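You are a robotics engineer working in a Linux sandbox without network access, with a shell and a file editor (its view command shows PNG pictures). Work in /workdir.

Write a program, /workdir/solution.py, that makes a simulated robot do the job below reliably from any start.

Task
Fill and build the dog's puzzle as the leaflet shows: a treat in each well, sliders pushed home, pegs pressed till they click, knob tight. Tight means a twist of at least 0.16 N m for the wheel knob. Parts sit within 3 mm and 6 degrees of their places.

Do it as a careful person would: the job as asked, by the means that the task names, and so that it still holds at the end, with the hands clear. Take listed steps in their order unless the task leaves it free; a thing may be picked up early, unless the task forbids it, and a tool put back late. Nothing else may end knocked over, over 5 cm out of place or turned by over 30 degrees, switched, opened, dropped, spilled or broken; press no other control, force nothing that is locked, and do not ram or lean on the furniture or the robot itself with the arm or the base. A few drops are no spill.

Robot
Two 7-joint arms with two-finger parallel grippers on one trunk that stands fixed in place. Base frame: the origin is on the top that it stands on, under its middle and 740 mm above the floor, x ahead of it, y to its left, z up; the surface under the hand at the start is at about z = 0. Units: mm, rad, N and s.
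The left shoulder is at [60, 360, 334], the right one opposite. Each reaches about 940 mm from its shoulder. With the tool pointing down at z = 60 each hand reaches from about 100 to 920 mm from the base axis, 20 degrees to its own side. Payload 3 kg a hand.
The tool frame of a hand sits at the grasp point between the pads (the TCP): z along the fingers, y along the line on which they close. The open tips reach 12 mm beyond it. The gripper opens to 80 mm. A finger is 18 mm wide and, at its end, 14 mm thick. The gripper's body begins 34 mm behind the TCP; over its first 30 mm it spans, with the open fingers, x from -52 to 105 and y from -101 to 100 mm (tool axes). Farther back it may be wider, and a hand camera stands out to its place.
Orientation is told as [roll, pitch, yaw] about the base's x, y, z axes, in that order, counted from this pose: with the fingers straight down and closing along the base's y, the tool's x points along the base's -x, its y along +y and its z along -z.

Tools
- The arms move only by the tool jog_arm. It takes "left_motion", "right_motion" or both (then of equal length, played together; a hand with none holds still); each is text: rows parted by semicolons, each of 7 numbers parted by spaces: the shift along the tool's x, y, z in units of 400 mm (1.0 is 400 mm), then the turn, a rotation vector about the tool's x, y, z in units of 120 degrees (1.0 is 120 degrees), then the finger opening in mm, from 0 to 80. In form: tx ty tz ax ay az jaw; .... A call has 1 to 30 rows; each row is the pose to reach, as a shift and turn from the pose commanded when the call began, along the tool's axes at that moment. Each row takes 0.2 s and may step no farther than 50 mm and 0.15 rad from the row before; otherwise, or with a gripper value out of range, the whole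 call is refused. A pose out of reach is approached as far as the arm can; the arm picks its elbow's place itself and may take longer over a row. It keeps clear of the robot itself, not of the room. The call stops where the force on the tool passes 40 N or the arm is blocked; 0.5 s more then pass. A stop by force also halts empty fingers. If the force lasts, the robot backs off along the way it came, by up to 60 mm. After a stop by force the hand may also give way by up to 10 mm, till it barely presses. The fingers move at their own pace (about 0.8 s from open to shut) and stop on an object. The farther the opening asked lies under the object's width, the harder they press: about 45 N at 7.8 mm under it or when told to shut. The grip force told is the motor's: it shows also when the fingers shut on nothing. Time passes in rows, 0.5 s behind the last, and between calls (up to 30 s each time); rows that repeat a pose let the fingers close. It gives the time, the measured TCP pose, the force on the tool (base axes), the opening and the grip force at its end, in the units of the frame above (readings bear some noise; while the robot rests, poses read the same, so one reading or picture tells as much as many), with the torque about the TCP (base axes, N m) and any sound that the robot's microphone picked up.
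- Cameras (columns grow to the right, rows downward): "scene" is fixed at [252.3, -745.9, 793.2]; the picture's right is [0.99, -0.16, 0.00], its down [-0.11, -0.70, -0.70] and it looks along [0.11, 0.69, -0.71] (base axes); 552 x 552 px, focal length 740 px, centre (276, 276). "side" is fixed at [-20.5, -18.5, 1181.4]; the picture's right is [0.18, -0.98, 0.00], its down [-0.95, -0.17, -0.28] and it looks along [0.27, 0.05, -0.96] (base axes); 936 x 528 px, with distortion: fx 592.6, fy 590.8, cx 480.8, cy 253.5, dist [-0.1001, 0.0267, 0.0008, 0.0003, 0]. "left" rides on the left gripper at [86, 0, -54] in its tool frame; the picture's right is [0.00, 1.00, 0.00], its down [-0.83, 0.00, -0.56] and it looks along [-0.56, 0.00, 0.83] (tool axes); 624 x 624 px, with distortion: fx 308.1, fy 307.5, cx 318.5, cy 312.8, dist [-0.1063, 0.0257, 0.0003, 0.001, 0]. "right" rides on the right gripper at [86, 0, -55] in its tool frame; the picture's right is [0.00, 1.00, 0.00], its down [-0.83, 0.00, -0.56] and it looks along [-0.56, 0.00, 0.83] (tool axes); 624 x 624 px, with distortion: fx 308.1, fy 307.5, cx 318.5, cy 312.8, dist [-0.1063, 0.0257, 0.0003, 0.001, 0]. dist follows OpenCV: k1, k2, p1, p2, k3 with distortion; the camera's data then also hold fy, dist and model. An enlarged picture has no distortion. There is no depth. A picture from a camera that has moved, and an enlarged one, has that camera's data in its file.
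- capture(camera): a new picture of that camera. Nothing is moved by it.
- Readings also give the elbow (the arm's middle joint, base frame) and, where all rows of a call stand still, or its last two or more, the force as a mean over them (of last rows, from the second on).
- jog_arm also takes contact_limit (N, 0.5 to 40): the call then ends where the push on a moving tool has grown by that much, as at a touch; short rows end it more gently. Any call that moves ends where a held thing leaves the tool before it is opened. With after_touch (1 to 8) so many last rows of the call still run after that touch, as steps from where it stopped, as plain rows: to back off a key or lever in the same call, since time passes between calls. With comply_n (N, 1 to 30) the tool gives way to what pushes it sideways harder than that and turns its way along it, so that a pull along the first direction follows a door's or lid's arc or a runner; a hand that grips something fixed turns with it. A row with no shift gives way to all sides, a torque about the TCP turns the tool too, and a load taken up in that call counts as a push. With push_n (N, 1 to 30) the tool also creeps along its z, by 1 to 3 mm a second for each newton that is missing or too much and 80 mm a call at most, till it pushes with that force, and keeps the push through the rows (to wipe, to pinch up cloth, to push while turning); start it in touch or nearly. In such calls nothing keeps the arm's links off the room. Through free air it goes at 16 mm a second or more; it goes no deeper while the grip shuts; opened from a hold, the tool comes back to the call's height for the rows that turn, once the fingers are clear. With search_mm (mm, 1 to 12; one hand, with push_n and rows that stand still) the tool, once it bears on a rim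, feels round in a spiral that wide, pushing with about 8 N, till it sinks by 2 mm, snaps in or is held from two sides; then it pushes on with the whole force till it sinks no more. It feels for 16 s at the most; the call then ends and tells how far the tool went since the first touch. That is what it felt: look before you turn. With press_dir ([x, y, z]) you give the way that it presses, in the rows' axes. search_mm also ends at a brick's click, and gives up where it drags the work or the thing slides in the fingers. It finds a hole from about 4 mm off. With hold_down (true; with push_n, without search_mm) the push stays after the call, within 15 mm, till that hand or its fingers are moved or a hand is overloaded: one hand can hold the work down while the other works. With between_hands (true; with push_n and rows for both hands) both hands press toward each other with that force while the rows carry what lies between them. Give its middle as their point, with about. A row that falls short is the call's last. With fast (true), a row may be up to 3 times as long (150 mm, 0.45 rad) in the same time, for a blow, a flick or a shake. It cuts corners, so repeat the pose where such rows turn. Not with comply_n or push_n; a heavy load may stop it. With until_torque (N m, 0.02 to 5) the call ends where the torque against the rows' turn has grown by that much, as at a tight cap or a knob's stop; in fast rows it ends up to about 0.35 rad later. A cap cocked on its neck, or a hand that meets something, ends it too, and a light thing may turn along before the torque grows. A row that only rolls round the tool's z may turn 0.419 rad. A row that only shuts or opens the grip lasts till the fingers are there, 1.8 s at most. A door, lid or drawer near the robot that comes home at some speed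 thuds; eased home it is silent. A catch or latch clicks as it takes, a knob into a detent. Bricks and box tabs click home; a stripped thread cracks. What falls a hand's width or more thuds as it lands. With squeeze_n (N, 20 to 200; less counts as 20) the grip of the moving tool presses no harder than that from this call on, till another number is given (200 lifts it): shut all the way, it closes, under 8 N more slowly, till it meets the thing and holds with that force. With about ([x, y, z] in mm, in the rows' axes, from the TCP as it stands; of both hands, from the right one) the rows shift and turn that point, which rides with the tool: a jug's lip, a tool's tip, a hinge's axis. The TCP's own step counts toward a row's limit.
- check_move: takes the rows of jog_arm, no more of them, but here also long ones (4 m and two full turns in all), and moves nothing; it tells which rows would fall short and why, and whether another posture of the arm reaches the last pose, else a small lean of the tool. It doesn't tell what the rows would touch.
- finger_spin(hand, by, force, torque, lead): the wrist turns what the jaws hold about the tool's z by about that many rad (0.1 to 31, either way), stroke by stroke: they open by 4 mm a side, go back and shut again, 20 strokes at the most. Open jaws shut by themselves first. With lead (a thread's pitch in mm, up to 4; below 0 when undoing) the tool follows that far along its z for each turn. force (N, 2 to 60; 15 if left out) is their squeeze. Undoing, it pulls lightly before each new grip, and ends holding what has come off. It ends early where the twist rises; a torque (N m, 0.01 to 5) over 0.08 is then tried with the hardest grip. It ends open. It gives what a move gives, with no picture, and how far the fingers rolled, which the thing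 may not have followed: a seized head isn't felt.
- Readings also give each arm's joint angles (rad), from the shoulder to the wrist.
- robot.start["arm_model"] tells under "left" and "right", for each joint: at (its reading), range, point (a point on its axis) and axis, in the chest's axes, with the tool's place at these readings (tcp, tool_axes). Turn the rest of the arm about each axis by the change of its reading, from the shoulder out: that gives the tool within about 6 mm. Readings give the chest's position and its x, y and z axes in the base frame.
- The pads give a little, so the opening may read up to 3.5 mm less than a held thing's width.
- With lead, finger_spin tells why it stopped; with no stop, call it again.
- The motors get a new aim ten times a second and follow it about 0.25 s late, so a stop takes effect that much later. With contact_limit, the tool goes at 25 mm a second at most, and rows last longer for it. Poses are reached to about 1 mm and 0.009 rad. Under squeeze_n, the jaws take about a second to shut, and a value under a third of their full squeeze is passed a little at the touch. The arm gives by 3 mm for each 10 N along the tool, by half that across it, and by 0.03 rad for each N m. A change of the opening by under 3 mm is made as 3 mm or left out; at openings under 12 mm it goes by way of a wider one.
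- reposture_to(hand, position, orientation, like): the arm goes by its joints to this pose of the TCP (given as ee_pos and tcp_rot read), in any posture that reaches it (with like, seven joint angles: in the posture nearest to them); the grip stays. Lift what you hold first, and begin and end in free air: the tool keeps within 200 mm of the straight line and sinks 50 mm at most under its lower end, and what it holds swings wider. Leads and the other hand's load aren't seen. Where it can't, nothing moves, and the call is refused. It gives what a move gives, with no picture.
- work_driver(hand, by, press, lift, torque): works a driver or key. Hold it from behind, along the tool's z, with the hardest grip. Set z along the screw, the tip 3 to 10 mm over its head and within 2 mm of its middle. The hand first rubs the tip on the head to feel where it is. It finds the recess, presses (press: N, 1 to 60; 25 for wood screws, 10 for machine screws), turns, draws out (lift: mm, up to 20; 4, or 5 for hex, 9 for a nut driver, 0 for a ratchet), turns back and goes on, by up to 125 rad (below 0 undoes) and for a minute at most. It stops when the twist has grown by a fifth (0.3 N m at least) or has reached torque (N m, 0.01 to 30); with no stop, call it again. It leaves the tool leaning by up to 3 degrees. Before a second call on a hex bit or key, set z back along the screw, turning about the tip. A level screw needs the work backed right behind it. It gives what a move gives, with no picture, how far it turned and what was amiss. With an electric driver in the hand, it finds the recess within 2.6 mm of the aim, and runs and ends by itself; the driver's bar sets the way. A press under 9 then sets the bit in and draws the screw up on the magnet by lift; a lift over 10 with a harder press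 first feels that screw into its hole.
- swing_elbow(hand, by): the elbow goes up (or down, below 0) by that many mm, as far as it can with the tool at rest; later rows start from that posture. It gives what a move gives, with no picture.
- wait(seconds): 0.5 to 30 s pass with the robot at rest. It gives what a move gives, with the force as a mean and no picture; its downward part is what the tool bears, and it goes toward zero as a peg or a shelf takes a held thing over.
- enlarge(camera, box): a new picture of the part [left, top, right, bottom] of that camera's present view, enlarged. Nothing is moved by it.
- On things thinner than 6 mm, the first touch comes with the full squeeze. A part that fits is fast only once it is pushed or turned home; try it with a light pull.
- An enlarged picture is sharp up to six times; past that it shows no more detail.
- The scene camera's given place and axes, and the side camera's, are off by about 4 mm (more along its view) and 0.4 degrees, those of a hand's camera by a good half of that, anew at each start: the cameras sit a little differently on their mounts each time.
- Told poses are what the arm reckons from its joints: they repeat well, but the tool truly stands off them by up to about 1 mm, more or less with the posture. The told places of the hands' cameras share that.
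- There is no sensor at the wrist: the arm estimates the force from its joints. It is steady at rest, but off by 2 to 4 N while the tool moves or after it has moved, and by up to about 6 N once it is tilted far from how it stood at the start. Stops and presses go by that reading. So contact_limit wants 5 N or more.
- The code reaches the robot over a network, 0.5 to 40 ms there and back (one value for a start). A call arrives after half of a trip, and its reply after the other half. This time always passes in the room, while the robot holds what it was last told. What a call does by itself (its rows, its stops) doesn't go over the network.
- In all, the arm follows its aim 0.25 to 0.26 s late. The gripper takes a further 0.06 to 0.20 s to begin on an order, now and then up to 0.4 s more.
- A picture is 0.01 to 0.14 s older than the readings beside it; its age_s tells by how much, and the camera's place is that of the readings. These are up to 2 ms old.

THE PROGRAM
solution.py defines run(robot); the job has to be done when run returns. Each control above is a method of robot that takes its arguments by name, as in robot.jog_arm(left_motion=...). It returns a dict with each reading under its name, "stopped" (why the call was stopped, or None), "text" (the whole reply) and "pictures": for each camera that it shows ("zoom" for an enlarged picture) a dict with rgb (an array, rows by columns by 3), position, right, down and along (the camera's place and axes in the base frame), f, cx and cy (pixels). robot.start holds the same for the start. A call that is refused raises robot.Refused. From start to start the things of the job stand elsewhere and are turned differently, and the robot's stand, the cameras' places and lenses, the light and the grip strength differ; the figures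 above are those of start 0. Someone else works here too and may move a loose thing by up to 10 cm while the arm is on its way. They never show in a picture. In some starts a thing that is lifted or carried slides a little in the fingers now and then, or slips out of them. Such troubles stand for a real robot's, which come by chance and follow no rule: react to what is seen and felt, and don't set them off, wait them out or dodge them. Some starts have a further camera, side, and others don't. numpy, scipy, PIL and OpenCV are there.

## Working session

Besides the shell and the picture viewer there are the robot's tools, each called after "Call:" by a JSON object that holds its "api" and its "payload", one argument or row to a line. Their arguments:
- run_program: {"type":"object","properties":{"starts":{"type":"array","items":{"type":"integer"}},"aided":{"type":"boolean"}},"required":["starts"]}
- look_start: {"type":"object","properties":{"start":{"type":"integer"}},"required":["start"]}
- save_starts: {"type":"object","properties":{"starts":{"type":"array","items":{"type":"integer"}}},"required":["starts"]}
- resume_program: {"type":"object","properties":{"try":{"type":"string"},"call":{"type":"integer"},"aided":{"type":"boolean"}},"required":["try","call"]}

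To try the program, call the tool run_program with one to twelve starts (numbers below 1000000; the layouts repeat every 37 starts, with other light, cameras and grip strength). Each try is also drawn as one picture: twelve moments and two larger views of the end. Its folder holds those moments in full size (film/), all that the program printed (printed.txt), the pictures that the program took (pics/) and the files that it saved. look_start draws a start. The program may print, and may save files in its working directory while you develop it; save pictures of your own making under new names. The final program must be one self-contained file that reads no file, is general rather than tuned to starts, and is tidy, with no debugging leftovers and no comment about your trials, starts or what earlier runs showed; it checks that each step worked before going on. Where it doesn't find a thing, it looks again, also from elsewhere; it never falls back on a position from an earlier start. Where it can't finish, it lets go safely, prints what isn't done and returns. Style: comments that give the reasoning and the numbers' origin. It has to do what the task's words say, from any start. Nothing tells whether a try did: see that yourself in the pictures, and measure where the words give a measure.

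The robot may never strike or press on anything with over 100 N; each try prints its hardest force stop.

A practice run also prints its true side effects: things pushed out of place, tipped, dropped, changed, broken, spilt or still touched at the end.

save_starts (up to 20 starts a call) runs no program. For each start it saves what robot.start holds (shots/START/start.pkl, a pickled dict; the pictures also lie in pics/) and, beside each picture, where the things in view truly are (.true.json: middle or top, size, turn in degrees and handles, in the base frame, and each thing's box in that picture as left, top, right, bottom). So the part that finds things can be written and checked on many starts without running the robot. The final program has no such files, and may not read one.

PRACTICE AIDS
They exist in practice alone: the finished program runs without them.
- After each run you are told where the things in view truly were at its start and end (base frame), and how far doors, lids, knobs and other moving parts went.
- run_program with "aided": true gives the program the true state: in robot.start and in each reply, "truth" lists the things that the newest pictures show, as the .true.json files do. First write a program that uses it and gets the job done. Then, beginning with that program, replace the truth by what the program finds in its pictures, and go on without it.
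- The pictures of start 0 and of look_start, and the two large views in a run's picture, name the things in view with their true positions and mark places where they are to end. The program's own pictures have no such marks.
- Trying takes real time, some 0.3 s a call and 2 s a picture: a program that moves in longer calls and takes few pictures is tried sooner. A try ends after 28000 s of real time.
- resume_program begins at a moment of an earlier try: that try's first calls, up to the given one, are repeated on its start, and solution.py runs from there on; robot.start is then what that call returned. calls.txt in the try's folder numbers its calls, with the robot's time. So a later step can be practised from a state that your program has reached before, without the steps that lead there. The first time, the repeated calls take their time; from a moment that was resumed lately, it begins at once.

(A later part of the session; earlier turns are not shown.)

```bash
cd /workdir; cat src/h_plan.py
```

```text
# ---------------------------------------------------------------------------------------------
# The hand, and choosing how it takes and puts a thing
# ---------------------------------------------------------------------------------------------

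def spread(low, high):
    """Values 6 mm apart at most, so that not even the post slips between a hand's points."""
    return np.linspace(low, high, math.ceil((high - low) / 6) + 1)


# Points on the gripper (tool axes), from its stated span and the heights at which it meets the
# table when leaning: palm, flanks, the box on its back, the camera with its stem, the wrist.
HAND_BODY = np.vstack([
    box(spread(-22, 22), spread(-101, 101), (-34,)),
    box((-28, 28), spread(-101, 101), (-48,)),
    box((-32, 32), spread(-101, 101)[::2], (-64, -100)),
    box(spread(-52, -32), spread(-50, 50), (-48,)),
    box((-52,), spread(-50, 50)[::2], (-64, -100)),
    box(spread(34, 70), (-9, 0, 9), (-68,)),
    *(box((x,), spread(-21, 21), (z,)) for x, z in
      ((73, -68), (79, -64), (85, -60), (91, -56), (98, -52), (105, -62), (112, -75))),
    *(circle(0, 0, z, radius)[0] for z, radius in ((-130, 55), (-180, 62), (-240, 62))),
])


def finger_points(width, opening):
    """Points all over where the fingers pass between this width and this opening."""
    ys = spread(width / 2, opening / 2 + 14)
    side = np.vstack([box(spread(-9, 9), ys, (12,)), box((-9, 9), ys, (6, 0, -9)),
                      *(box(spread(-11, 11), ys + out, (z,)) for z, out in ((-16, 7), (-25, 12)))])
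    return np.vstack([side, side * [1, -1, 1]])


class Hand(Arm):
    """An arm with its camera and what it holds."""

    def __init__(self, link, name):
        super().__init__(link, name)
        self.side = np.sign(self.chain.shoulder[1])
        self.mount = np.zeros(6)
        self.wood = np.array([4.8, 0.27, -0.43])  # the middle of what cameras show, till measured
        self.load = None  # a Thing in the tool's frame
        self.width = 0.0  # of the load, where it is gripped
        self.parked = False

    @property
    def tool(self):
        return Pose(self.position, self.axes)

    @property
    def carried(self):
        return Thing(self.load.kind, self.load.pose.carried_by(self.tool))

    def covers(self):
        return self.carried.bodies() if self.load else []

    def developed(self, picture, measure_wood=False):
        view = View(picture, self.tool, self.gap, self.mount)
        wood = wood_tone(view) if measure_wood else None
        self.wood = self.wood if wood is None else wood
        view.labels = label_materials(view, self.wood)
        return view

    def look(self, measure_wood=False):
        reply = self.link.call("capture", camera=self.name)
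        return self.developed(reply["pictures"][self.name], measure_wood)

    def zoom(self, view, point, shape):
        """An enlarged picture round a point of a view just taken, with room for a shape."""
        size = min(view.free.shape)
        reach = np.linalg.norm(shape.hull, axis=1).max() + 18
        half = int(np.clip(reach * view.scale(point), size / 12, size / 2))  # sharp up to 6 times
        u, v = np.clip(view.project(point), half, size - half).astype(int).tolist()
        reply = self.link.call("enlarge", camera=self.name,
                               box=[u - half, v - half, u + half, v + half])
        return self.developed(reply["pictures"]["zoom"])


MARGINS = (2, 4, 8, 15)  # sideways room round the hand; things are located to about 1 mm
MARGIN_COSTS = np.array([1.5, 0.6, 0.2, 0.0])[:, None]


class Relief:
    """The height of whatever stands at each millimetre of the table, widened by each margin."""

    def __init__(self, bodies):
        heights = np.zeros([int(count * CELL) for count in MAP.shape[:2]], np.uint8)
        for body in sorted(bodies, key=lambda body: body[:, 2].max()):
            outline = cv2.convexHull(np.rint(body[:, 1::-1] - CORNER[::-1]).astype(np.int32))
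            cv2.fillConvexPoly(heights, outline, min(math.ceil(body[:, 2].max() - 0.1), 255))
        self.maps = []
        for growth in np.diff([0, *MARGINS]):
            disc = cv2.getStructuringElement(cv2.MORPH_ELLIPSE, (2 * int(growth) + 1,) * 2)
            heights = cv2.dilate(heights, disc)
            self.maps.append(heights)

    def lowest(self, positions, axes, points):
        """For each margin and tool pose, the TCP height at which these points would touch."""
        offsets = np.einsum("nij,mj->inm", axes, points, optimize=True)
        rows, columns = (np.clip(offsets[k] + positions[:, k, None] - CORNER[k] + 0.5, 0, size - 1)
                         .astype(np.int32) for k, size in enumerate(self.maps[0].shape))
        return np.array([(heights[rows, columns] - offsets[2]).max(1) for heights in self.maps])


@dataclass
class Stance:
    """A hand's pose at the work. It gets there straight down from a height, with a first look."""
    hand: Hand
    tool: Pose
    hover: float
    width: float
    roll: float  # the last joint's angle
    cost: float

    @property
    def above(self):
        return Pose(np.array([*self.tool.middle[:2], self.hover]), self.tool.axes)

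    @property
    def effort(self):
        """A small charge for the time to get there, which also keeps a plan from wavering."""
        turned = abs(self.roll - self.hand.read("joint angles")[6])
        return 0.5 if self.hand.parked else 0.1 * turned + 0.15 * (not self.is_near())

    def is_near(self):
        """Whether the hand is above it already, within 15 mm and 0.15 rad."""
        return (apart(self.hand.position, self.tool.middle) < 15
                and abs(self.hand.position[2] - self.hover) < 30
                and np.linalg.norm(rotvec_of(self.hand.axes.T @ self.tool.axes)) < 0.15)


@dataclass
class Goal:
    """Where a thing is to be let go."""
    foot: np.ndarray
    yaw: float = None  # None for any
    tilt: float = 0.0
    heading: float = None  # of the axis of a thing that lies; None for any
    slack: float = 0.5  # how much higher it may be let go
    slop: float = 0.0  # how far askew (rad) it may be let go
    leans: tuple = (-0.9, 1.1)


APPROACH, RELEASE = 10.0, 7.0  # how much wider than the thing the fingers stand open
YAWS = np.radians(np.arange(0, 360, 15))
# Past these leans the camera or the box on the gripper's back would touch the table first.
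GRIP_LEANS = np.radians([0, 15, 30, 42, 50, 55, -15, -28])


class Planner:
    """Weighs the ways to move one thing: with room, little lean and joints off their limits."""

    def __init__(self, scene, hands, refused, thing=None):
        self.scene, self.hands, self.refused = scene, hands, refused
        self.relief = Relief(scene.bodies(without=thing))

    def stances(self, hand, positions, axes, width, opening, slack, load=None):
        """Stances for the tool poses that work, each raised by up to its slack; else None."""
        positions, axes = np.array(positions, float), np.array(axes)
        lowest = np.maximum(
            self.relief.lowest(positions, axes, finger_points(width, opening)) + 1.4,
            self.relief.lowest(positions, axes, HAND_BODY) + 2 + np.array(MARGINS)[:, None] / 4)
        rises = np.maximum(0, lowest - positions[:, 2])
        costs = np.where(rises <= slack, MARGIN_COSTS + 0.1 * rises, np.inf)
        positions[:, 2] += np.take_along_axis(rises, costs.argmin(0)[None], 0)[0]
        # From 60 mm up the work lies in the middle of the picture, clear of the fingers.
        hovers = np.maximum(positions[:, 2] + 60, np.minimum(lowest[2], 120) + 15)
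        if load:
            hanging = self.relief.lowest(positions, axes, np.vstack(load.bodies())[::4])
            hovers = np.maximum(hovers, hanging[-1] + 15)
        found = [None] * len(positions)
        chosen = np.flatnonzero(np.isfinite(costs.min(0)))
        if len(chosen):
            above = np.column_stack([positions[chosen, :2], hovers[chosen]])
            joints, margins = hand.chain.solve(np.vstack([positions[chosen], above]),
                                               np.tile(axes[chosen], (2, 1, 1)))
            for k, roll, margin in zip(chosen, joints[:, 6], margins.reshape(2, -1).min(0)):
                tool = Pose(positions[k], axes[k])
                if margin > 0.06 and not self.was_refused(hand, tool):
                    cost = (costs[:, k].min() + abs(yaw_and_lean(axes[k])[1])
                            + 4 * max(0, 0.3 - margin))
                    found[k] = Stance(hand, tool, hovers[k], width, roll, cost)
        return found

    def was_refused(self, hand, tool):
        return any(old.hand is hand and apart(old.tool.middle, tool.middle) < 25
                   and np.trace(old.tool.axes.T @ tool.axes) > 2.9 for old in self.refused)

    def grips(self, thing):
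        """All ways to grip a thing square to its axis, the best first."""
        kind, pose = thing.kind, thing.pose
        axis, height = pose.axes[:, 2], kind.grip
        if len(kind.widths) > 1:
            lines = [([heading(line)], width) for line, width in zip(pose.axes.T, kind.widths)
                     if abs(line[2]) < 0.1]
        else:
            upright = abs(axis[2]) > 0.99
            lines = [(YAWS[:12] if upright else [heading(np.cross(UP, axis))], kind.widths[0])]
        if axis[2] < -0.9:  # on its head
            axis, height = -axis, min(height, 14)
        contact = pose.middle + (height - kind.shape.height / 2) * axis
        found = []
        for headings, width in lines:
            axes = np.array([attitude(line + quarter, lean) for line in headings
                             for quarter in (-math.pi / 2, math.pi / 2) for lean in GRIP_LEANS])
            # The pads bear 6 mm from their tips. Where a corner would reach farther towards
            # the thing's foot, onto a disc or a shoulder, the grip moves up by as much.
            reach = -6 * axes[:, :, 2] @ axis + 9 * abs(axes[:, :, 0] @ axis)
            positions = contact - 6 * axes[:, :, 2] + np.maximum(0, reach - 6)[:, None] * axis
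            tips = positions[:, 2] + 12 * axes[:, 2, 2] - 9 * abs(axes[:, 2, 0])
            slack = np.maximum(0, contact[2] - 3 - tips)
            for hand in self.hands:
                found += filter(None, self.stances(hand, positions, axes, width, width + APPROACH,
                                                   slack))
        for stance in found:
            stance.cost += stance.effort
        return sorted(found, key=lambda stance: stance.cost)

    def puts(self, hand, load, width, goal):
        """All ways to let go of a load at the goal. The hand's lean sets the load's tilt."""
        axis = load.pose.axes[:, 2]
        slant = math.atan2(-axis[0], -axis[2])  # from upright, with the fingers straight down
        found = []
        for tilt in {goal.tilt, -goal.tilt}:
            wanted = wrap(tilt - slant)
            lean = np.clip(wanted, *goal.leans)
            if abs(wanted - lean) > goal.slop:
                continue
            yaws = YAWS
            if goal.yaw is not None:
                own = heading(attitude(0, lean) @ load.pose.axes[:, 0])
                yaws = goal.yaw - own + np.arange(0, 6.2, load.kind.period)
            elif goal.heading is not None:
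                yaws = [goal.heading - heading(attitude(0, lean) @ axis)]
            axes = [attitude(yaw, lean) for yaw in yaws]
            positions = [load.kind.resting(goal.foot, tool @ load.pose.axes, goal.foot[2]).middle
                         - tool @ load.pose.middle for tool in axes]
            for stance in filter(None, self.stances(hand, positions, axes, width, width + RELEASE,
                                                    goal.slack, load)):
                stance.cost += 3 * abs(wanted - lean)
                found.append(stance)
        return found

    def pairs(self, thing, grips, goal, every=False):
        """Grips and puts that go together, as (cost, grip, put, load), the best first."""
        found, known, bound = [], {}, math.inf
        for grip in grips:
            if grip.cost > bound and not every:
                break
            load = Thing(thing.kind, thing.pose.seen_from(grip.tool))
            key = (grip.hand.name, *load.pose.middle.round(), *load.pose.axes[:, 2].round(2),
                   *(load.pose.axes[:, 0].round(2) if thing.kind.period else ()))
            if key not in known:
                known[key] = self.puts(grip.hand, load, grip.width, goal)
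            for put in known[key]:
                found.append((grip.cost + put.cost + 0.05 * abs(put.roll - grip.roll), grip, put,
                              load))
                bound = min(bound, found[-1][0])
        return sorted(found, key=lambda pair: pair[0])

    def spots(self, kind, near):
        """Free places on the table to put a thing down between two grips, the best first."""
        free = (self.relief.maps[0][::int(CELL), ::int(CELL)] == 0) & (self.scene.table > 0)
        room = cv2.distanceTransform(free.astype(np.uint8), cv2.DIST_L2, 5) * CELL
        room -= kind.shape.radius
        costs = np.linalg.norm(MAP - near * [1, 1, 0], axis=2) - 5 * np.minimum(room, 80)
        for hand in self.hands:  # both hands should reach it, fingers down
            radius = np.linalg.norm((MAP - hand.chain.shoulder)[..., :2], axis=2)
            costs += 3 * np.maximum(0, abs(radius - 550) - 190)
        costs[(room < 25) | (MAP[..., 0] < 150)] = np.inf
        while np.isfinite(costs.min()):
            place = MAP[np.unravel_index(costs.argmin(), costs.shape)]
            yield place
            costs[np.linalg.norm(MAP - place, axis=2) < 70] = np.inf

    def stopovers(self, kind, tilt, near):
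        """Goals on the table: upright, where the kind stands safely, or lying if it lies now."""
        for place, _ in zip(self.spots(kind, near), range(12)):
            if kind.name != "peg":
                # A treat tips back onto its foot from 53 degrees, a cone from 40.
                slop = {TREAT: 0.6, CONE: 0.4}.get(kind.shape, 0.1)
                yield Goal(place + 0.5 * UP, slack=3, slop=slop, leans=(-0.5, 0.9))
            if kind.name == "peg" or (tilt > 1.3 and kind.lying):
                yield Goal(place + 0.5 * UP, tilt=kind.lying, slack=3, slop=0.1, leans=(-0.5, 0.95))

    def plan(self, thing, goal, direct_only=False):
        """The best (cost, grip, stopover or None) to bring a thing to the goal, or None.

        Where no grip serves both ends, the thing is first put down where one does, turned as
        needed and within reach of the other hand.
        """
        grips = self.grips(thing)
        direct = self.pairs(thing, grips, goal)
        best = (direct[0][0], direct[0][1], None) if direct else None
        if direct_only or not grips or (best and best[0] < 3.5):
            return best
        kind, nearer, tried = thing.kind, None, 0
        for stop in self.stopovers(kind, thing.pose.tilt, (thing.pose.middle + goal.foot) / 2):
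            headings = set()
            for cost, grip, put, load in self.pairs(thing, grips, stop, every=stop.tilt > 0):
                axes = put.tool.axes @ load.pose.axes
                direction = round(heading(axes[:, 2]) / 0.26) if stop.tilt else 0
                if direction in headings or (best and cost + 1.5 > best[0]):
                    continue
                headings.add(direction)
                axes = axes if stop.tilt else turn_z(heading(axes[:, 0]))
                onward = self.plan(Thing(kind, kind.resting(stop.foot, axes, 0)), goal, True)
                aimed = replace(stop, heading=heading(axes[:, 2])) if stop.tilt else stop
                if onward and (not best or cost + onward[0] + 1.5 < best[0]):
                    best = (cost + onward[0] + 1.5, grip, aimed)
                elif not nearer and stop.tilt < thing.pose.tilt - 0.5:
                    nearer = (cost, grip, aimed)  # a thing on its head takes two stopovers
            tried += bool(best)
            if tried >= 2:
                break
        return best or nearer
```

```bash
cd /workdir; cat src/i_worker.py
```

```text
# ---------------------------------------------------------------------------------------------
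# Looking round, travelling, taking and setting down
# ---------------------------------------------------------------------------------------------

# TCP x, y (for the left hand), z and lean for looking over the table. A lean of 0.6 points the
# camera straight down. The first sees a whole half; the others see behind and between things.
LOOKOUTS = [(540, 370, 420, 0.45), (470, 600, 340, 0.5), (440, 40, 330, 0.65),
            (330, 620, 260, 0.75), (600, 150, 340, 0.3)]
GUARD = 8.0  # N; the force reading is off by up to 4 N while the tool moves


class Worker:
    """Both hands, what they have seen, and the moves that every step is made of."""

    def __init__(self, robot):
        self.link = Link(robot)
        self.hands = [Hand(self.link, name) for name in ("left", "right")]
        self.scene = Scene()
        self.refused = []  # stances in which the robot would meet itself

    def planner(self, thing=None):
        return Planner(self.scene, self.hands, self.refused, thing)

    # Travelling

    def way(self, hand, goal, lowest):
        """The corners of the lowest way that clears everything, or else of the least bad."""
        if self.scene.board is None:
            return hand.corners(goal, lowest, 0)
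        relief = Relief(self.scene.bodies())
        points = [HAND_BODY, finger_points(0, max(hand.gap, 40))]
        points = np.vstack(points + ([np.vstack(hand.load.bodies())[::4]] if hand.load else []))
        best, least = None, math.inf
        for height, inset in [(0, 0), (90, 0), (130, 0), (180, 0), (130, 0.4), (260, 0), (260, 0.4),
                              (330, 0.8)]:
            corners = hand.corners(goal, max(height, lowest), inset)
            positions, axes = map(np.array, zip(*hand.route(corners, 0.15)))
            # Fast rows cut corners, so the way needs more headroom than its ends have.
            ends = np.minimum(*(np.linalg.norm(positions - end, axis=1)
                                for end in (hand.aim, goal.middle)))
            lack = relief.lowest(positions, axes, points)[1] + np.minimum(ends / 3, 15)
            fault = max(0, (lack - positions[:, 2]).max())
            fault += 30 * (hand.chain.solve(positions[::3], axes[::3])[1].min() < 0)
            if fault < least:
                best, least = corners, fault
            if not fault:
                break
        return best

    def travel(self, hand, goal, jaw=None, lowest=0, then=()):
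        """Goes to a pose through free air, unless the robot can't, or can't go on from there."""
        for other in self.hands:
            if other is not hand and not other.parked and self.scene.board:
                self.park(other)
        hand.raise_elbow()
        jaw = hand.jaw if jaw is None else jaw
        for twisted in (abs(hand.read("joint angles")[2]) > 0.7, False):
            poses = [(*pose, jaw) for pose in hand.route(self.way(hand, goal, lowest), 0.7)]
            if not hand.falls_short(poses + [(pose.middle, pose.axes, jaw) for pose in then]):
                break
            if not twisted:
                return False
            self.rise(hand, 200)
            hand.untwist()
        hand.parked = False
        reply = hand.play(poses, fast=True)
        self.check_grip(hand)
        if reply["stopped"]:
            raise Trouble(f"the {hand.name} hand was stopped on its way: {reply['stopped']}")
        return True

    def approach(self, stance, jaw=None):
        """Goes to the height above a stance; a stance that the robot refuses isn't tried again."""
        arrived = self.travel(stance.hand, stance.above, jaw, then=[stance.tool])
        if not arrived:
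            self.refused.append(stance)
        return arrived

    def park(self, hand):
        """Out to its own side and above the leaflet, clear of the other arm."""
        goal = Pose(*hand.pose_at((420, 0.9 * hand.side, 350, 0, 0)))
        poses = hand.route(self.way(hand, goal, 200), 0.9)
        hand.play([(*pose, hand.jaw) for pose in poses], fast=True)
        hand.parked = np.linalg.norm(hand.position - goal.middle) < 100

    def rise(self, hand, height):
        if hand.aim[2] < height:
            hand.go([*hand.aim[:2], height], step=35)

    def lower(self, hand, tool, clear):
        """Comes straight down on a pose, feeling its way below the clear height.

        Gives how far above the pose the hand stays. Guarded rows run at 25 mm/s, so with the
        arm's lag and give a touch ends below 35 N.
        """
        poses = hand.straight([*tool.middle[:2], hand.aim[2]], tool.axes)
        clear = np.clip(clear, tool.middle[2] + 5, hand.aim[2])
        heights = np.linspace(hand.aim[2], clear, math.ceil((hand.aim[2] - clear) / 25) + 1)
        hand.play(poses + [(np.array([*tool.middle[:2], z]), tool.axes, hand.jaw)
                           for z in heights[1:]])
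        self.check_grip(hand)
        hand.go(tool.middle, tool.axes, step=5, touching=True, contact_limit=GUARD)
        self.check_grip(hand)
        return hand.position[2] - tool.middle[2]

    def check_grip(self, hand):
        if hand.load and hand.gap < 5:
            name, hand.load = hand.load.kind.name, None
            raise Trouble(f"the {name} slipped out of the fingers")

    # Looking

    def lookout(self, hand, number, shift=0.0):
        x, y, z, lean = LOOKOUTS[number]
        goal = Pose(np.array([x - shift, hand.side * y, z]), attitude(0, lean))
        return self.travel(hand, goal, None if hand.load else 80, lowest=min(z, 330))

    def viewpoint(self, point, hands=None):
        """Brings a hand's camera to look down on a point from close by."""
        axes = [attitude(yaw, lean) for yaw in YAWS for lean in (0, 0.3, 0.6)]
        planner = self.planner()
        stances = [stance for hand in hands or self.hands for stance in planner.stances(
            hand, [point + 25 * UP] * len(axes), axes, 0, 50, 80, hand.load) if stance]
        for stance in sorted(stances, key=lambda stance: stance.cost + stance.effort)[:5]:
            if self.travel(stance.hand, stance.above, None if stance.hand.load else 50):
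                return stance.hand
        raise Trouble("no hand gets a close view")

    def over_board(self, hand, roll=0.0):
        """200 mm above the board a camera sees all of it."""
        away = self.scene.board.middle - hand.chain.shoulder
        radius = np.clip(math.hypot(*away[:2]), 380, 720)
        for shy in (0, 30, 60):  # a radius nearer the middle of the reach, should the arm balk
            goal = hand.pose_at((radius + np.sign(550 - radius) * shy, heading(away), 200,
                                 hand.side * roll, 0))
            if self.travel(hand, Pose(*goal), None if hand.load else 80, lowest=200):
                break

    def calibrate(self, hand):
        views = []
        for roll in (1.2, -0.25, -1.7):  # the middle half of the wrist's turn
            self.over_board(hand, roll)
            views.append(hand.look())
        try:
            hand.mount, self.scene.board = calibrate(views, self.scene.board)
        except Trouble:
            self.scene.find_board(views[-1:])  # it may have been moved meanwhile
            raise

    def get_bearings(self, shift):
        """Finds the table, the board and the obstacles, and calibrates both cameras."""
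        views = []
        for hand in self.hands:
            self.lookout(hand, 0, shift)
        for hand in self.hands:
            views.append(hand.look(measure_wood=True))
        self.scene.find_table(views)
        self.scene.find_board(views)
        self.scene.find_fixtures(views)
        for hand, view in zip(self.hands, views):
            self.calibrate(hand)
            view.seat(hand.mount)
        self.scene.find_fixtures(views)
        for hand in self.hands[::-1]:
            for number in (0, 1):
                if self.lookout(hand, number):
                    self.take_stock(hand, hand.look())

    def take_stock(self, hand, view, on_board=False):
        """Forgets what is gone from a view, and looks closely at what may be a missing part."""
        scene = self.scene
        scene.forget_gone(view)
        for kind in KINDS.values():
            held = sum(bool(other.load) and other.load.kind is kind for other in self.hands)
            if scene.missing(kind) > held:
                for place in scene.sightings(view, kind, on_board)[:scene.missing(kind) + 2]:
                    thing = locate(hand.zoom(view, place, kind.shape), kind, place,
                                   scene.floors(place))
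                    if thing and not scene.twin(thing):
                        scene.loose.append(thing)
                    if scene.missing(kind) <= held:
                        break

    def search(self, kind):
        """Looks from more and more places, and on the board too, till such a part shows."""
        hands = sorted(self.hands, key=lambda hand: hand.parked)
        for numbers in ((0,), (2, 1), (3, 4)):
            for hand in hands:
                for number in numbers:
                    if self.lookout(hand, number):
                        self.take_stock(hand, hand.look(), on_board=True)
                    if any(thing.kind is kind for thing in self.scene.loose):
                        return
            hands.reverse()

    def see_board(self, hand):
        """Measures the board with this hand's camera, which cancels most of the arm's error.

        Gives the view, or None if the hand had to go up to find the board again.
        """
        scene, view = self.scene, hand.look()
        board, score = scene.fit_board([view], scene.board, (6, 2), hand.covers())
        if score > 0.4:
            scene.board = board
            return view
        self.over_board(hand)
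        scene.find_board([hand.look()], hand.covers())
        return None

    def see_load(self, hand, view):
        """Measures how the load sits: it can slide and turn between the pads."""
        thing = hand.carried
        shape, zoom = thing.kind.shape, hand.zoom(view, thing.pose.middle, thing.kind.shape)
        x, y, z = hand.axes.T
        sight = unit(thing.pose.middle - view.camera.middle)
        turns = swings(0.1 * y, *([0.06 * thing.pose.axes[:, 2]] if shape is WHEEL else []))
        across = shifts(2 * np.cross(y, sight), 0.4 * y)
        pose, score = fit([zoom], shape, thing.pose, across + turns, (3, 1.5))
        # The depth of a load shows only in its size, so it is measured only if it has slid.
        slid = np.linalg.norm(pose.middle - thing.pose.middle) > 1.5 or score < 0.5
        for slide, swing in [(0, 0), (5, 0), (0, 0.3), (0, -0.3)] if slid else []:
            start = thing.pose.moved(np.r_[-slide * UP, swing * y])
            trial = fit([zoom], shape, start, across + turns + shifts(3 * sight), (6, 2))
            pose, score = trial if trial[1] > score + 0.02 else (pose, score)
        if score < 0.25:
            raise Misfit(f"the {thing.kind.name} is not seen in the fingers as it should be")
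        hand.load = Thing(thing.kind, pose.seen_from(hand.tool))

    # Taking and setting down

    def see_again(self, hand, thing):
        view = hand.look()
        self.take_stock(hand, view)
        if thing in self.scene.loose:
            self.scene.loose.remove(thing)
            place = thing.pose.middle
            seen = locate(hand.zoom(view, place, thing.kind.shape), thing.kind, place,
                          self.scene.floors(place), known=thing.pose)
            if seen and not self.scene.twin(seen):
                thing.pose = seen.pose
                self.scene.loose.append(thing)
                return
        raise Trouble(f"the {thing.kind.name} is no longer where it was seen")

    def take(self, thing, goal):
        """Picks a thing up for a goal. Gives the hand, and the stopover if one is needed."""
        looker = None  # the hand that has just had a close look at the thing
        for _ in range(10):
            plan = self.planner(thing).plan(thing, goal)
            if plan and plan[1].hand is looker and plan[1].is_near():
                self.grip(plan[1], thing)
                return looker, plan[2]
            if not plan and looker:
                break
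            if not plan:
                looker = self.viewpoint(thing.pose.middle)
            elif self.approach(plan[1], plan[1].width + APPROACH):
                looker = plan[1].hand
            else:
                continue
            self.see_again(looker, thing)
        raise Trouble(f"no hand can take the {thing.kind.name} where it lies")

    def grip(self, stance, thing):
        hand, name = stance.hand, thing.kind.name
        hand.jaw = stance.width + APPROACH
        top = max(body[:, 2].max() for body in thing.bodies())
        if self.lower(hand, stance.tool, top + 20) > 2:
            self.scene.loose.remove(thing)
            raise Trouble(f"the fingers met something on their way down to the {name}")
        # A treat is food: it gets the lightest squeeze that there is.
        hand.go(jaw=0, touching=True, squeeze_n=20 if name == "treat" else 40)
        self.scene.loose.remove(thing)
        # The pads give by up to 3.5 mm; any other opening means a miss or a wrong hold.
        if not -4 < hand.gap - stance.width < 1.5:
            gap = hand.gap
            hand.go(jaw=min(80, max(gap, stance.width) + RELEASE), touching=True)
            raise Trouble(f"the fingers stopped at {gap:.0f} mm, not on the {name}")
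        middle = hand.tool.to_own(thing.pose.middle) * [1, 0, 1]  # closing has centred it
        hand.load = Thing(thing.kind, Pose(middle, stance.tool.axes.T @ thing.pose.axes))
        hand.width = stance.width
        self.rise(hand, stance.hover + 10)
        self.check_grip(hand)

    def bring(self, hand, goal_now, on_board):
        """Carries the load to above its goal and gives the stance to put it there.

        The stance is worked out anew after each look, till the hand is already above it.
        """
        seen = False
        for _ in range(10):
            puts = self.planner().puts(hand, hand.load, hand.width, goal_now())
            if not puts:
                break
            put = min(puts, key=lambda stance: stance.cost + stance.effort)
            if seen and put.is_near():
                return put
            if self.approach(put):
                view = self.see_board(hand) if on_board else hand.look()
                seen = view is not None
                if seen:
                    self.see_load(hand, view)
        raise Misfit(f"the {hand.load.kind.name} can't be put in its place as it is held")

    def let_go(self, hand, hover):
        hand.load = None
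        hand.go(jaw=hand.width + RELEASE, touching=True)
        self.rise(hand, hover)

    def set_down(self, hand, stop=None):
        """Puts the load on the table, at a planned stopover or wherever there is room."""
        kind = hand.load.kind
        if stop is None:
            planner = self.planner()
            stop = next((goal for goal in planner.stopovers(kind, math.pi, hand.position)
                         if planner.puts(hand, hand.load, hand.width, goal)), None)
            if stop is None:
                raise Trouble(f"there is no place to set the {kind.name} down")
        put = self.bring(hand, lambda: stop, on_board=False)
        self.lower(hand, put.tool, put.tool.middle[2] + 15)
        pose = hand.carried.pose
        axes = pose.axes if stop.tilt else turn_z(pose.yaw if kind.period else 0)
        self.let_go(hand, put.hover)
        thing = Thing(kind, kind.resting(pose.middle, axes, 0))
        self.scene.loose.append(thing)
        self.see_again(hand, thing)
        return thing

    def recover(self):
        """After trouble, lifts the hand at work straight up out of harm's way."""
        for hand in self.hands:
            hand.track()
            if hand.load and hand.gap < 5:
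                hand.load = None
            self.rise(hand, 120)
```

```bash
cd /workdir; cat src/j_job.py; cat dev/wrap.py dev/m_survey.py
```

```text
# ---------------------------------------------------------------------------------------------
# The leaflet's steps
# ---------------------------------------------------------------------------------------------

@dataclass
class Place:
    """Where a part belongs: its foot in the board's frame."""
    name: str
    kind: Kind
    home: tuple
    entry: tuple  # where the hand lets it go, to be screwed, pushed or pressed home from there
    rim: float  # the height at which it may first touch something on its way down

    def thing(self, foot):
        return Thing(self.kind, self.kind.resting(foot, np.eye(3), foot[2]))


def leaflet_places():
    """In the leaflet's order. The wheel's window lies over the far well, along the board's y."""
    def place(name, kind, home, rim, entry=None):
        return Place(name, KINDS[kind], home, entry or home, rim)

    lips, sides = 41.0, list(zip(("first", "second"), CHANNELS))
    stack = BOARD_TOP + np.cumsum([0, WHEEL.height, COLLAR.height])
    return [
        *(place(f"treat {number}", "treat", (*well, WELL_FLOOR), lips)
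          for number, well in enumerate(WELLS, 1)),
        place("wheel", "wheel", (*POST, stack[0]), POST_TOP),
        place("collar", "collar", (*POST, stack[1]), POST_TOP),
        place("knob", "knob", (*POST, stack[2]), POST_TOP, (*POST, 70.0)),  # the thread's start
        # A slider drops in where the channel has no lips, short of the peg's hole.
        *(place(f"{side} slider", "slider", (x, SLIDER_HOME, BOARD_TOP), lips, (x, -45, BOARD_TOP))
          for side, x in sides),
        # A peg's 12 mm shank goes in freely but for the last 5.6 mm.
        *(place(f"{side} peg", "peg", (x, PEG_HOLE, BOARD_TOP - 12), lips,
                (x, PEG_HOLE, BOARD_TOP - 6)) for side, x in sides),
        *(place(f"{colour} cone", f"{colour} cone", (*well, BOARD_TOP - 7), BOARD_TOP)
          for colour, well in CONE_WELLS.items()),
    ]


PLACES = leaflet_places()
TRIES = 8
KNOB_TORQUE = 0.25  # N m: the 0.16 asked for, and half as much again for the reading's error
KNOB_PITCH = 1.25


class Job(Worker):
    """Does the leaflet's steps and checks each of them."""

    def __init__(self, robot):
        super().__init__(robot)
        self.done = set()

    def goal(self, place):
        board, name = self.scene.board, place.kind.name
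        goal = Goal(board.to_base(place.entry), board.yaw if place.kind.period else None)
        if name == "treat":
            # The fingers don't fit into a well, so a treat is let go in the well's mouth, or
            # between the lips of a channel, and falls the rest.
            goal.slack = BOARD_TOP + 6 - WELL_FLOOR
        elif name == "peg":
            goal.slack = 1.5
        elif name == "knob":  # the wrist has to turn it about its own axis
            goal.leans, goal.slop = (0, 0), 0.04
        return goal

    def fetch(self, place):
        """Gives a hand that holds the place's part in a way that suits the place."""
        for hand in self.hands:
            if hand.load:
                return hand
        kind, goal = place.kind, self.goal(place)
        if not any(thing.kind is kind for thing in self.scene.loose):
            self.search(kind)
        things = [thing for thing in self.scene.loose if thing.kind is kind]
        if not things:
            raise Trouble(f"no {kind.name} is to be seen")
        plans = [self.planner(thing).plan(thing, goal, direct_only=True) for thing in things]
        thing = things[np.argmin([plan[0] if plan else math.inf for plan in plans])]
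        for _ in range(4):
            hand, stop = self.take(thing, goal)
            if stop is None:
                return hand
            thing = self.set_down(hand, stop)
        raise Trouble(f"the {kind.name} can't be turned the right way")

    def feel_in(self, hand):
        """The part has met the rim: a light push in a spiral finds the way in."""
        hand.go(hold=1, push_n=8, search_mm=3.5, press_dir=(hand.aim_axes.T @ -UP).tolist())
        self.check_grip(hand)

    def insert(self, hand, place, last_resort):
        put = self.bring(hand, lambda: self.goal(place), on_board=True)
        name, seat = place.kind.name, put.tool.middle[2]
        off_axis = np.linalg.norm(hand.load.pose.middle[:2])
        if name == "knob" and off_axis > 1.5:
            raise Misfit(f"the knob sits {off_axis:.1f} mm off the wrist's axis")
        foot = hand.load.kind.resting(put.tool.middle, np.eye(3), 0).middle[2]
        foot = put.tool.to_base(hand.load.pose.middle)[2] - foot
        short = self.lower(hand, put.tool, seat + max(0, place.rim - foot) + 4)
        # The spiral can turn the wheel, whose window matters, so that gets a new look first.
        if short > 1.5 and name != "treat" and (name != "wheel" or last_resort):
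            self.feel_in(hand)
            short = hand.position[2] - seat
        if short > 2.0:
            raise Trouble(f"the {name} stays {short:.0f} mm above its seat")
        self.scene.placed[place.name] = place.thing(place.entry)
        if name == "knob":  # half a turn makes the thread take before the fingers let go
            hand.go(hold=1, push_n=6)
            hand.load = None
            hand.call("finger_spin", by=3.0, force=15, torque=KNOB_TORQUE, lead=KNOB_PITCH)
            hand.jaw = hand.gap
            self.rise(hand, put.hover)
        else:
            self.let_go(hand, put.hover)
        return hand

    def measure(self, place, hand=None, view=None):
        """Looks at a part on the board and gives its pose in the board's frame.

        A part that is not seen at its place counts as lost, to be searched for again.
        """
        scene, shape = self.scene, place.kind.shape
        for _ in range(3):
            thing = Thing(place.kind, scene.placed[place.name].pose.carried_by(scene.board))
            hand = hand or self.viewpoint(thing.pose.middle + shape.height / 2 * UP)
            view = view or self.see_board(hand)
            if view:
                thing = Thing(place.kind, scene.placed[place.name].pose.carried_by(scene.board))
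                top = thing.pose.to_base(shape.rings[-1] * [0.75, 0.75, 1])
                steep = unit(view.camera.middle - thing.pose.middle)[2] > 0.7
                if steep and view.shows(top).all():
                    break
            hand = view = None
        else:
            raise Trouble(f"the {place.name} can't be checked")
        zoom = hand.zoom(view, thing.pose.middle, shape)
        freedom = shifts(2 * X_AXIS, 2 * Y_AXIS) + (swings(0.1 * UP) if place.kind.period else [])
        covers = [body for other in scene.placed_things() for body in other.bodies()
                  if apart(other.pose.middle, thing.pose.middle) < 5 and other.foot > thing.foot + 1]
        pose, score = fit([zoom], shape, thing.pose, freedom, (5, 2), covers,
                          above=min(BOARD_TOP + 0.5, top[0, 2] - 3))
        top += pose.middle - thing.pose.middle
        labels = zoom.labels[tuple(np.rint(zoom.project(top)).astype(int).clip(0, 623).T[::-1])]
        colour = made_of(labels, *place.kind.materials).mean()
        self.note("measure", place.name, score, colour, pose.seen_from(scene.board))
        if score < 0.2 or (score < 0.4 and colour < 0.5):
            del scene.placed[place.name]
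            raise Trouble(f"the {place.name} is not seen in its place")
        return pose.seen_from(scene.board)

    def finger_stance(self, points, axes, without=None):
        """The best way to hold the shut fingers at the first of these TCP places, and on at
        the others; points has one row of places for each of the axes."""
        placed = self.scene.placed
        kept, options = placed.pop(without, None), []
        planner = self.planner()
        if kept:
            placed[without] = kept
        for hand in self.hands:
            along = [planner.stances(hand, row, axes, 0, 0, 0.5) for row in points]
            options += [(max(stance.cost for stance in way) + way[0].effort, way)
                        for way in zip(*along) if all(way)]
        return min(options, key=lambda option: option[0])[1] if options else None

    def reach_with_fingers(self, ways, without):
        """Brings shut fingers above the start of the best of the ways, which follow the board."""
        looker = None
        for _ in range(10):
            way = self.finger_stance(*ways(), without)
            if not way:
                break
            if way[0].hand is looker and way[0].is_near():
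                return way
            if self.approach(way[0], 0):
                looker = way[0].hand if self.see_board(way[0].hand) else None
        raise Trouble(f"no hand reaches the {without}")

    def push_home(self, place, seen):
        """Pushes a slider by its handle from behind, which leaves it free to follow its rails."""
        x, handle = place.home[0], 12.8
        tips = BOARD_TOP + 14.5  # over the lips, and 12 mm down the handle

        def ways():
            board = self.scene.board
            axes = np.array([attitude(board.yaw + quarter * math.pi / 2, lean)
                             for quarter in range(4) for lean in GRIP_LEANS[[0, 1, 2, 3, 6]]])
            pads = np.einsum("nij,mj->nmi", axes, box((-9, 9), (-14, 14), spread(-9, 12)))
            heights = tips - pads[..., 2].min(1)
            bearing = pads[..., 2] + heights[:, None] < BOARD_TOP + SLIDER.height
            lead = np.where(bearing, pads @ board.axes[:, 1], -np.inf).max(1)
            return [board.to_base(np.column_stack([0 * lead + x, y - handle - lead, heights]))
                    for y in (seen.middle[1] - 5, SLIDER_HOME)], axes

        start, end = self.reach_with_fingers(ways, place.name)
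        hand, forward = start.hand, self.scene.board.axes[:, 1]
        if self.lower(hand, start.tool, start.tool.middle[2] + 18) > 2:
            raise Trouble(f"the fingers met something behind the {place.name}")
        # The board itself slides at 8 N, so the last stretch is slow and ends at a touch.
        if apart(start.tool.middle, end.tool.middle) > 8:
            hand.go(end.tool.middle - 4 * forward, step=5, touching=True, contact_limit=GUARD)
        hand.go(end.tool.middle + 1.2 * forward, step=1, touching=True, contact_limit=5)
        reached = SLIDER_HOME + min(0, (hand.position - end.tool.middle) @ forward)
        self.scene.placed[place.name] = place.thing((x, reached, BOARD_TOP))
        hand.go(hand.aim - 5 * forward)
        self.rise(hand, end.hover)
        return hand

    def press_home(self, place):
        """Presses a peg on its top till it clicks."""
        top = np.array(place.entry) + PEG.height * UP

        def ways():
            leans = [lean for _ in YAWS for lean in GRIP_LEANS[:3]]
            axes = np.array([attitude(YAWS[k // 3], lean) for k, lean in enumerate(leans)])
            tips = np.array([[-9.0 * (lean > 0), 0, 12] for lean in leans])  # what touches first
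            start = self.scene.board.to_base(top) - np.einsum("nij,nj->ni", axes, tips)
            return [start + 2 * UP, start - 6 * UP], axes

        start, end = self.reach_with_fingers(ways, place.name)
        hand = start.hand
        if self.lower(hand, start.tool, start.tool.middle[2] + 12) > 2:
            raise Trouble(f"the {place.name} stands too high to be in its hole")
        # The arm gives 3 mm for 10 N: aiming 6 mm under the seat presses with 20 N at the end
        # and with more before the click. The deeper aim comes close to the 40 N stop.
        for depth in (6, 10):
            reply = hand.go(end.tool.middle - depth * UP, step=1.5, touching=True)
            home = "snap" in reply["text"] or hand.position[2] < end.tool.middle[2] + 1
            if home or reply["stopped"]:
                break
        self.note("press", place.name, reply["text"], hand.position - end.tool.middle, hand.force)
        self.rise(hand, start.hover)
        if not home:
            raise Trouble(f"the {place.name} did not click")
        self.scene.placed[place.name] = place.thing(place.home)
        return hand

    def regrip(self, place):
        """Brings open fingers straight down round a part that is on the post."""
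        looker = None
        for _ in range(10):
            kept = self.scene.placed.pop(place.name)
            grips = self.planner().grips(Thing(place.kind, kept.pose.carried_by(self.scene.board)))
            self.scene.placed[place.name] = kept
            grip = next((grip for grip in grips if grip.tool.axes[2, 2] < -0.999), None)
            if grip is None:
                break
            if grip.hand is looker and grip.is_near():
                if self.lower(looker, grip.tool, POST_TOP + 35) > 2:
                    raise Trouble(f"the fingers met something beside the {place.name}")
                return grip
            if self.approach(grip, grip.width + APPROACH):
                looker = grip.hand if self.see_board(grip.hand) else None
        raise Trouble(f"no hand reaches the {place.name} from straight above")

    def turn_wheel(self, place, seen):
        grip = self.regrip(place)
        hand = grip.hand
        hand.width = grip.width
        hand.go(jaw=0, touching=True, squeeze_n=20)
        hand.go(axes=turn_z(-seen.yaw) @ hand.aim_axes, touching=True)
        self.let_go(hand, grip.hover)
        return hand

    def tighten(self, place):
        """Screws the knob down its 8 mm of thread, some six turns, till the twist rises."""
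        grip = self.regrip(place)
        hand = grip.hand
        hand.go(touching=True, squeeze_n=200)  # the last turn needs the hardest grip
        for _ in range(4):
            reply = hand.call("finger_spin", by=31.0, force=15, torque=KNOB_TORQUE, lead=KNOB_PITCH)
            self.note("spin", reply["text"], hand.position - grip.tool.middle)
            if "twist" in (reply["stopped"] or ""):
                break
        tight = "twist" in (reply["stopped"] or "")
        hand.jaw = min(80, hand.gap)
        self.rise(hand, grip.hover)
        if not tight:
            raise Trouble("the knob did not get tight")
        self.scene.placed[place.name] = place.thing(place.home)
        return hand

    def fill(self, place, attempt):
        """One step of the leaflet, taken up wherever an earlier attempt left it."""
        hand, name = None, place.kind.name
        if place.name not in self.scene.placed:
            hand = self.insert(self.fetch(place), place, last_resort=attempt >= 3)
        seen = self.measure(place, hand)
        for _ in range(3):
            if name == "slider" and seen.middle[1] < SLIDER_HOME - 1.8:
                hand = self.push_home(place, seen)
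            elif name == "wheel" and abs(seen.yaw) > 0.05:  # half of the 6 degrees allowed
                hand = self.turn_wheel(place, seen)
            elif name in ("peg", "knob") and self.scene.placed[place.name].foot > place.home[2] + 1:
                hand = self.press_home(place) if name == "peg" else self.tighten(place)
            else:
                break
            seen = self.measure(place, hand)
        # A part that sits too high also seems shifted, by half as much, to a slanting camera.
        off = apart(seen.middle, place.home)
        if off > (4.5 if name == "treat" else 2.5):
            raise Trouble(f"the {place.name} is {off:.1f} mm off its place")

    def persist(self, what, step):
        """Runs a step till it works. Nothing is assumed after trouble: the next try looks anew."""
        for attempt in range(TRIES):
            try:
                return step(attempt)
            except (Trouble, self.link.robot.Refused) as trouble:
                print(f"{what}: {trouble}")
                self.tidy_up(isinstance(trouble, Misfit))
        raise Trouble(f"{what} failed {TRIES} times")

    def tidy_up(self, unload):
        try:
            self.recover()
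            for hand in self.hands:
                if hand.load and unload:
                    self.set_down(hand)
        except (Trouble, self.link.robot.Refused) as trouble:
            print(trouble)

    def note(self, *what):
        pass

    def work(self):
        self.persist("looking round", lambda attempt: self.get_bearings(25.0 * (attempt % 4)))
        for place in PLACES:
            self.persist(place.name, lambda attempt: self.fill(place, attempt))
            self.done.add(place.name)


def run(robot):
    job = Job(robot)
    try:
        job.work()
    except Trouble as trouble:
        print(f"Giving up: {trouble}")
    finally:
        job.tidy_up(unload=True)
        for hand in job.hands:
            job.park(hand)
    left = [place.name for place in PLACES if place.name not in job.done]
    print("Not done: " + ", ".join(left) if left else "The puzzle is filled and built.")


# ======================= development wrapper =======================
import sys, pickle, time, traceback
_N=[0]; _K={}
def _t(): return _K['link'].readings['clock']
def _r(x,n=1): return np.round(np.asarray(x,float),n).tolist()
def _ps(p): return f"{_r(p.middle)} yaw {math.degrees(p.yaw):.1f} tilt {math.degrees(p.tilt):.0f} dir {math.degrees(heading(p.axes[:,2])):.0f}"
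def _tool(p):
    y,l=yaw_and_lean(p.axes); return f"{_r(p.middle)} yaw {math.degrees(y):.0f} lean {math.degrees(l):.0f}"
def _log(*a): print(f"[{_t():6.1f}]",*[(_ps(x) if isinstance(x,Pose) else round(float(x),2) if isinstance(x,(float,np.floating)) else _r(x) if isinstance(x,np.ndarray) else _short(x) if isinstance(x,str) else x) for x in a])
def _short(t):
    return ' | '.join(l for l in t.split('\n') if not l.startswith(('left_','right_','chest','clock')) and 'joints allow' not in l)[:300]
def _truth(name,near):
    key={'treat':'treat','wheel':'window wheel'}.get(name,name)
    T=sorted([t for t in _K['link'].readings.get('truth') or [] if key in t['name']],key=lambda t:apart(t['centre'],near))[:1]
    return [(t['centre'],t['yaw'],t['tilt']) for t in T]
_li=Link.__init__
def _linit(s,robot): _li(s,robot); _K['link']=s
Link.__init__=_linit
_lc=Link.call
def _lcall(s,tool,**a):
    r=_lc(s,tool,**a); _K['calls']=_K.get('calls',0)+1
    if tool not in('capture','enlarge'):
        t=_short(r['text']); t=' | '.join(p for p in t.split(' | ') if not p.startswith('stops so far'))
        h=a.get('hand') or ('left' if 'left_motion' in a else 'right')
        if t or tool!='jog_arm': _log('      call',tool,h,{k:v for k,v in a.items() if 'motion' not in k and k not in('like','hand')},t,'at',r[h+'_ee_pos'],'F',r[h+'_contact_force'],'q3',r[h+'_joint angles'][2])
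    return r
Link.call=_lcall
_hd=Hand.developed
def _dev(s,p,measure_wood=False):
    v=_hd(s,p,measure_wood); _N[0]+=1; v.n=_N[0]
    if SAVE:
        d={k:x for k,x in p.items() if k!='rgb'}; L=s.link.readings
        d.update(ee=L[s.name+'_ee_pos'],rot=L[s.name+'_tcp_rot'],gap=s.gap,mount=s.mount,wood=s.wood,hand=s.name,jpg=cv2.imencode('.jpg',p['rgb'][...,::-1],[1,95])[1])
        pickle.dump(d,open(f'v{_N[0]:03d}.pkl','wb'))
    return v
Hand.developed=_dev
_loc=locate
def locate(view,kind,guess,floors,covers=(),known=None):
    t0=time.process_time(); t=_loc(view,kind,guess,floors,covers,known)
    _log('   locate',f'v{view.n}',kind.name,np.asarray(guess),'->',*((t.pose,t.edges,t.cover,_truth(kind.name,t.pose.middle)) if t else (None,)),f'{time.process_time()-t0:.1f}s')
    _K.setdefault('loc',[]).append((view.n,kind.name,np.asarray(guess),floors,(known.middle,known.axes) if known else None,(t.pose.middle,t.pose.axes) if t else None))
    pickle.dump(_K['loc'],open('loc.pkl','wb'))
    return t
_fb=Scene.fit_board
def _fitb(s,views,board,reaches,covers=()):
    b,sc=_fb(s,views,board,reaches,covers); _log('   board',[v.n for v in views],b.middle[:2],math.degrees(b.yaw),'score',sc,'moved',(b.middle-board.middle)[:2],_truth('board',b.middle)); return b,sc
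Scene.fit_board=_fitb
_ft=fit
def fit(*a,**k):
    r=_ft(*a,**k); _K['score']=r[1]; return r
def _wrap(cls,name,before=None,after=None):
    f=getattr(cls,name)
    def g(s,*a,**k):
        x=before(s,*a,**k) if before else None
        r=f(s,*a,**k)
        if after: after(s,r,x,*a,**k)
        return r
    setattr(cls,name,g)
_wrap(Worker,'see_load',lambda s,h,v:h.load.pose,lambda s,r,x,h,v:_log('   load',f'v{_N[0]}',h.load.pose.middle,'change',h.load.pose.middle-x.middle,np.degrees(rotvec_of(h.load.pose.axes@x.axes.T)),'score',_K['score'],'base',h.carried.pose,_truth(h.load.kind.name,h.position)))
_wrap(Worker,'approach',None,lambda s,r,x,st,*a:_log('  approach',st.hand.name,_tool(st.tool),'hover',st.hover,'cost',st.cost,'ok' if r else 'REFUSED','q3',st.hand.read('joint angles')[2]))
_wrap(Worker,'lower',None,lambda s,r,x,h,tool,c:_log('  lower',h.name,'err',h.position-tool.middle,'F',h.force))
_wrap(Worker,'grip',None,lambda s,r,x,st,t:_log('  grip',t.kind.name,'gap',st.hand.gap,'load',st.hand.load.pose.middle))
_wrap(Worker,'calibrate',None,lambda s,r,x,h:_log('calibrated',h.name,_r(h.mount[:3]),_r(np.degrees(h.mount[3:]),2),s.scene.board))
_wrap(Job,'fill',lambda s,p,a:_log('====',p.name,'attempt',a,'call',_K.get('calls')))
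_pl=Planner.plan
def _plan(s,thing,goal,direct_only=False):
    t0=time.process_time(); r=_pl(s,thing,goal,direct_only)
    if not direct_only: _log('  plan',thing.kind.name,thing.pose,'->',r and (round(r[0],2),r[1].hand.name,r[2] and (_r(r[2].foot),r[2].tilt,r[2].heading)),f'{time.process_time()-t0:.1f}s')
    return r
Planner.plan=_plan
Job.note=lambda s,*a:_log('  note',f'v{_N[0]}',*a,*( _truth(a[1].split(' ',1)[-1] if 'treat' not in a[1] else 'treat',s.scene.board.to_base(a[-1].middle)) if a[0]=='measure' else ()))
def _dump(s,name='scene.pkl'):
    S=s.scene; P=lambda p:p and (p.middle,p.axes)
    pickle.dump(dict(table=np.packbits(S.table),board=P(S.board),pad=P(S.pad),rack=P(S.rack),leaflet=S.leaflet,loose=[(t.kind.name,P(t.pose)) for t in S.loose],placed={k:(t.kind.name,P(t.pose)) for k,t in S.placed.items()},mounts=[h.mount for h in s.hands],woods=[h.wood for h in s.hands]),open(name,'wb'))
_wrap(Worker,'get_bearings',None,lambda s,r,x,*a:(_dump(s),_log('missing',{k.name:s.scene.missing(k) for k in KINDS.values() if s.scene.missing(k)})))
_wrap(Job,'fill',lambda s,p,a:_dump(s,f"scene_{p.name.replace(' ','_')}.pkl"))
_run=run
def run(robot):
    out=sys.stdout; sys.stdout=open('log.txt','w',buffering=1)
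    try: MAIN(robot)
    except Exception: traceback.print_exc(file=sys.stdout); traceback.print_exc(file=out)
    _log('end')
    sys.stdout=out
    print(''.join(l for l in open('log.txt') if not l.startswith('['))[-1200:],'t',_t())
SAVE=True; MAIN=_run
def MAIN(robot):
    job=Job(robot); job.persist("looking round", lambda attempt: job.get_bearings(25.0 * (attempt % 4)))
    h=job.hands[1]
    for p,y in(([100,0,30],0),([110,0,60],math.pi/2),([100,-40,53],math.pi/2),([130,-40,53],math.pi/2)):
        print(p,y,_short(robot.check_move(**h.rows([(np.array([300,-50,150.]),attitude(y),30),(np.array(p,float),attitude(y),30)]))['text']))
```

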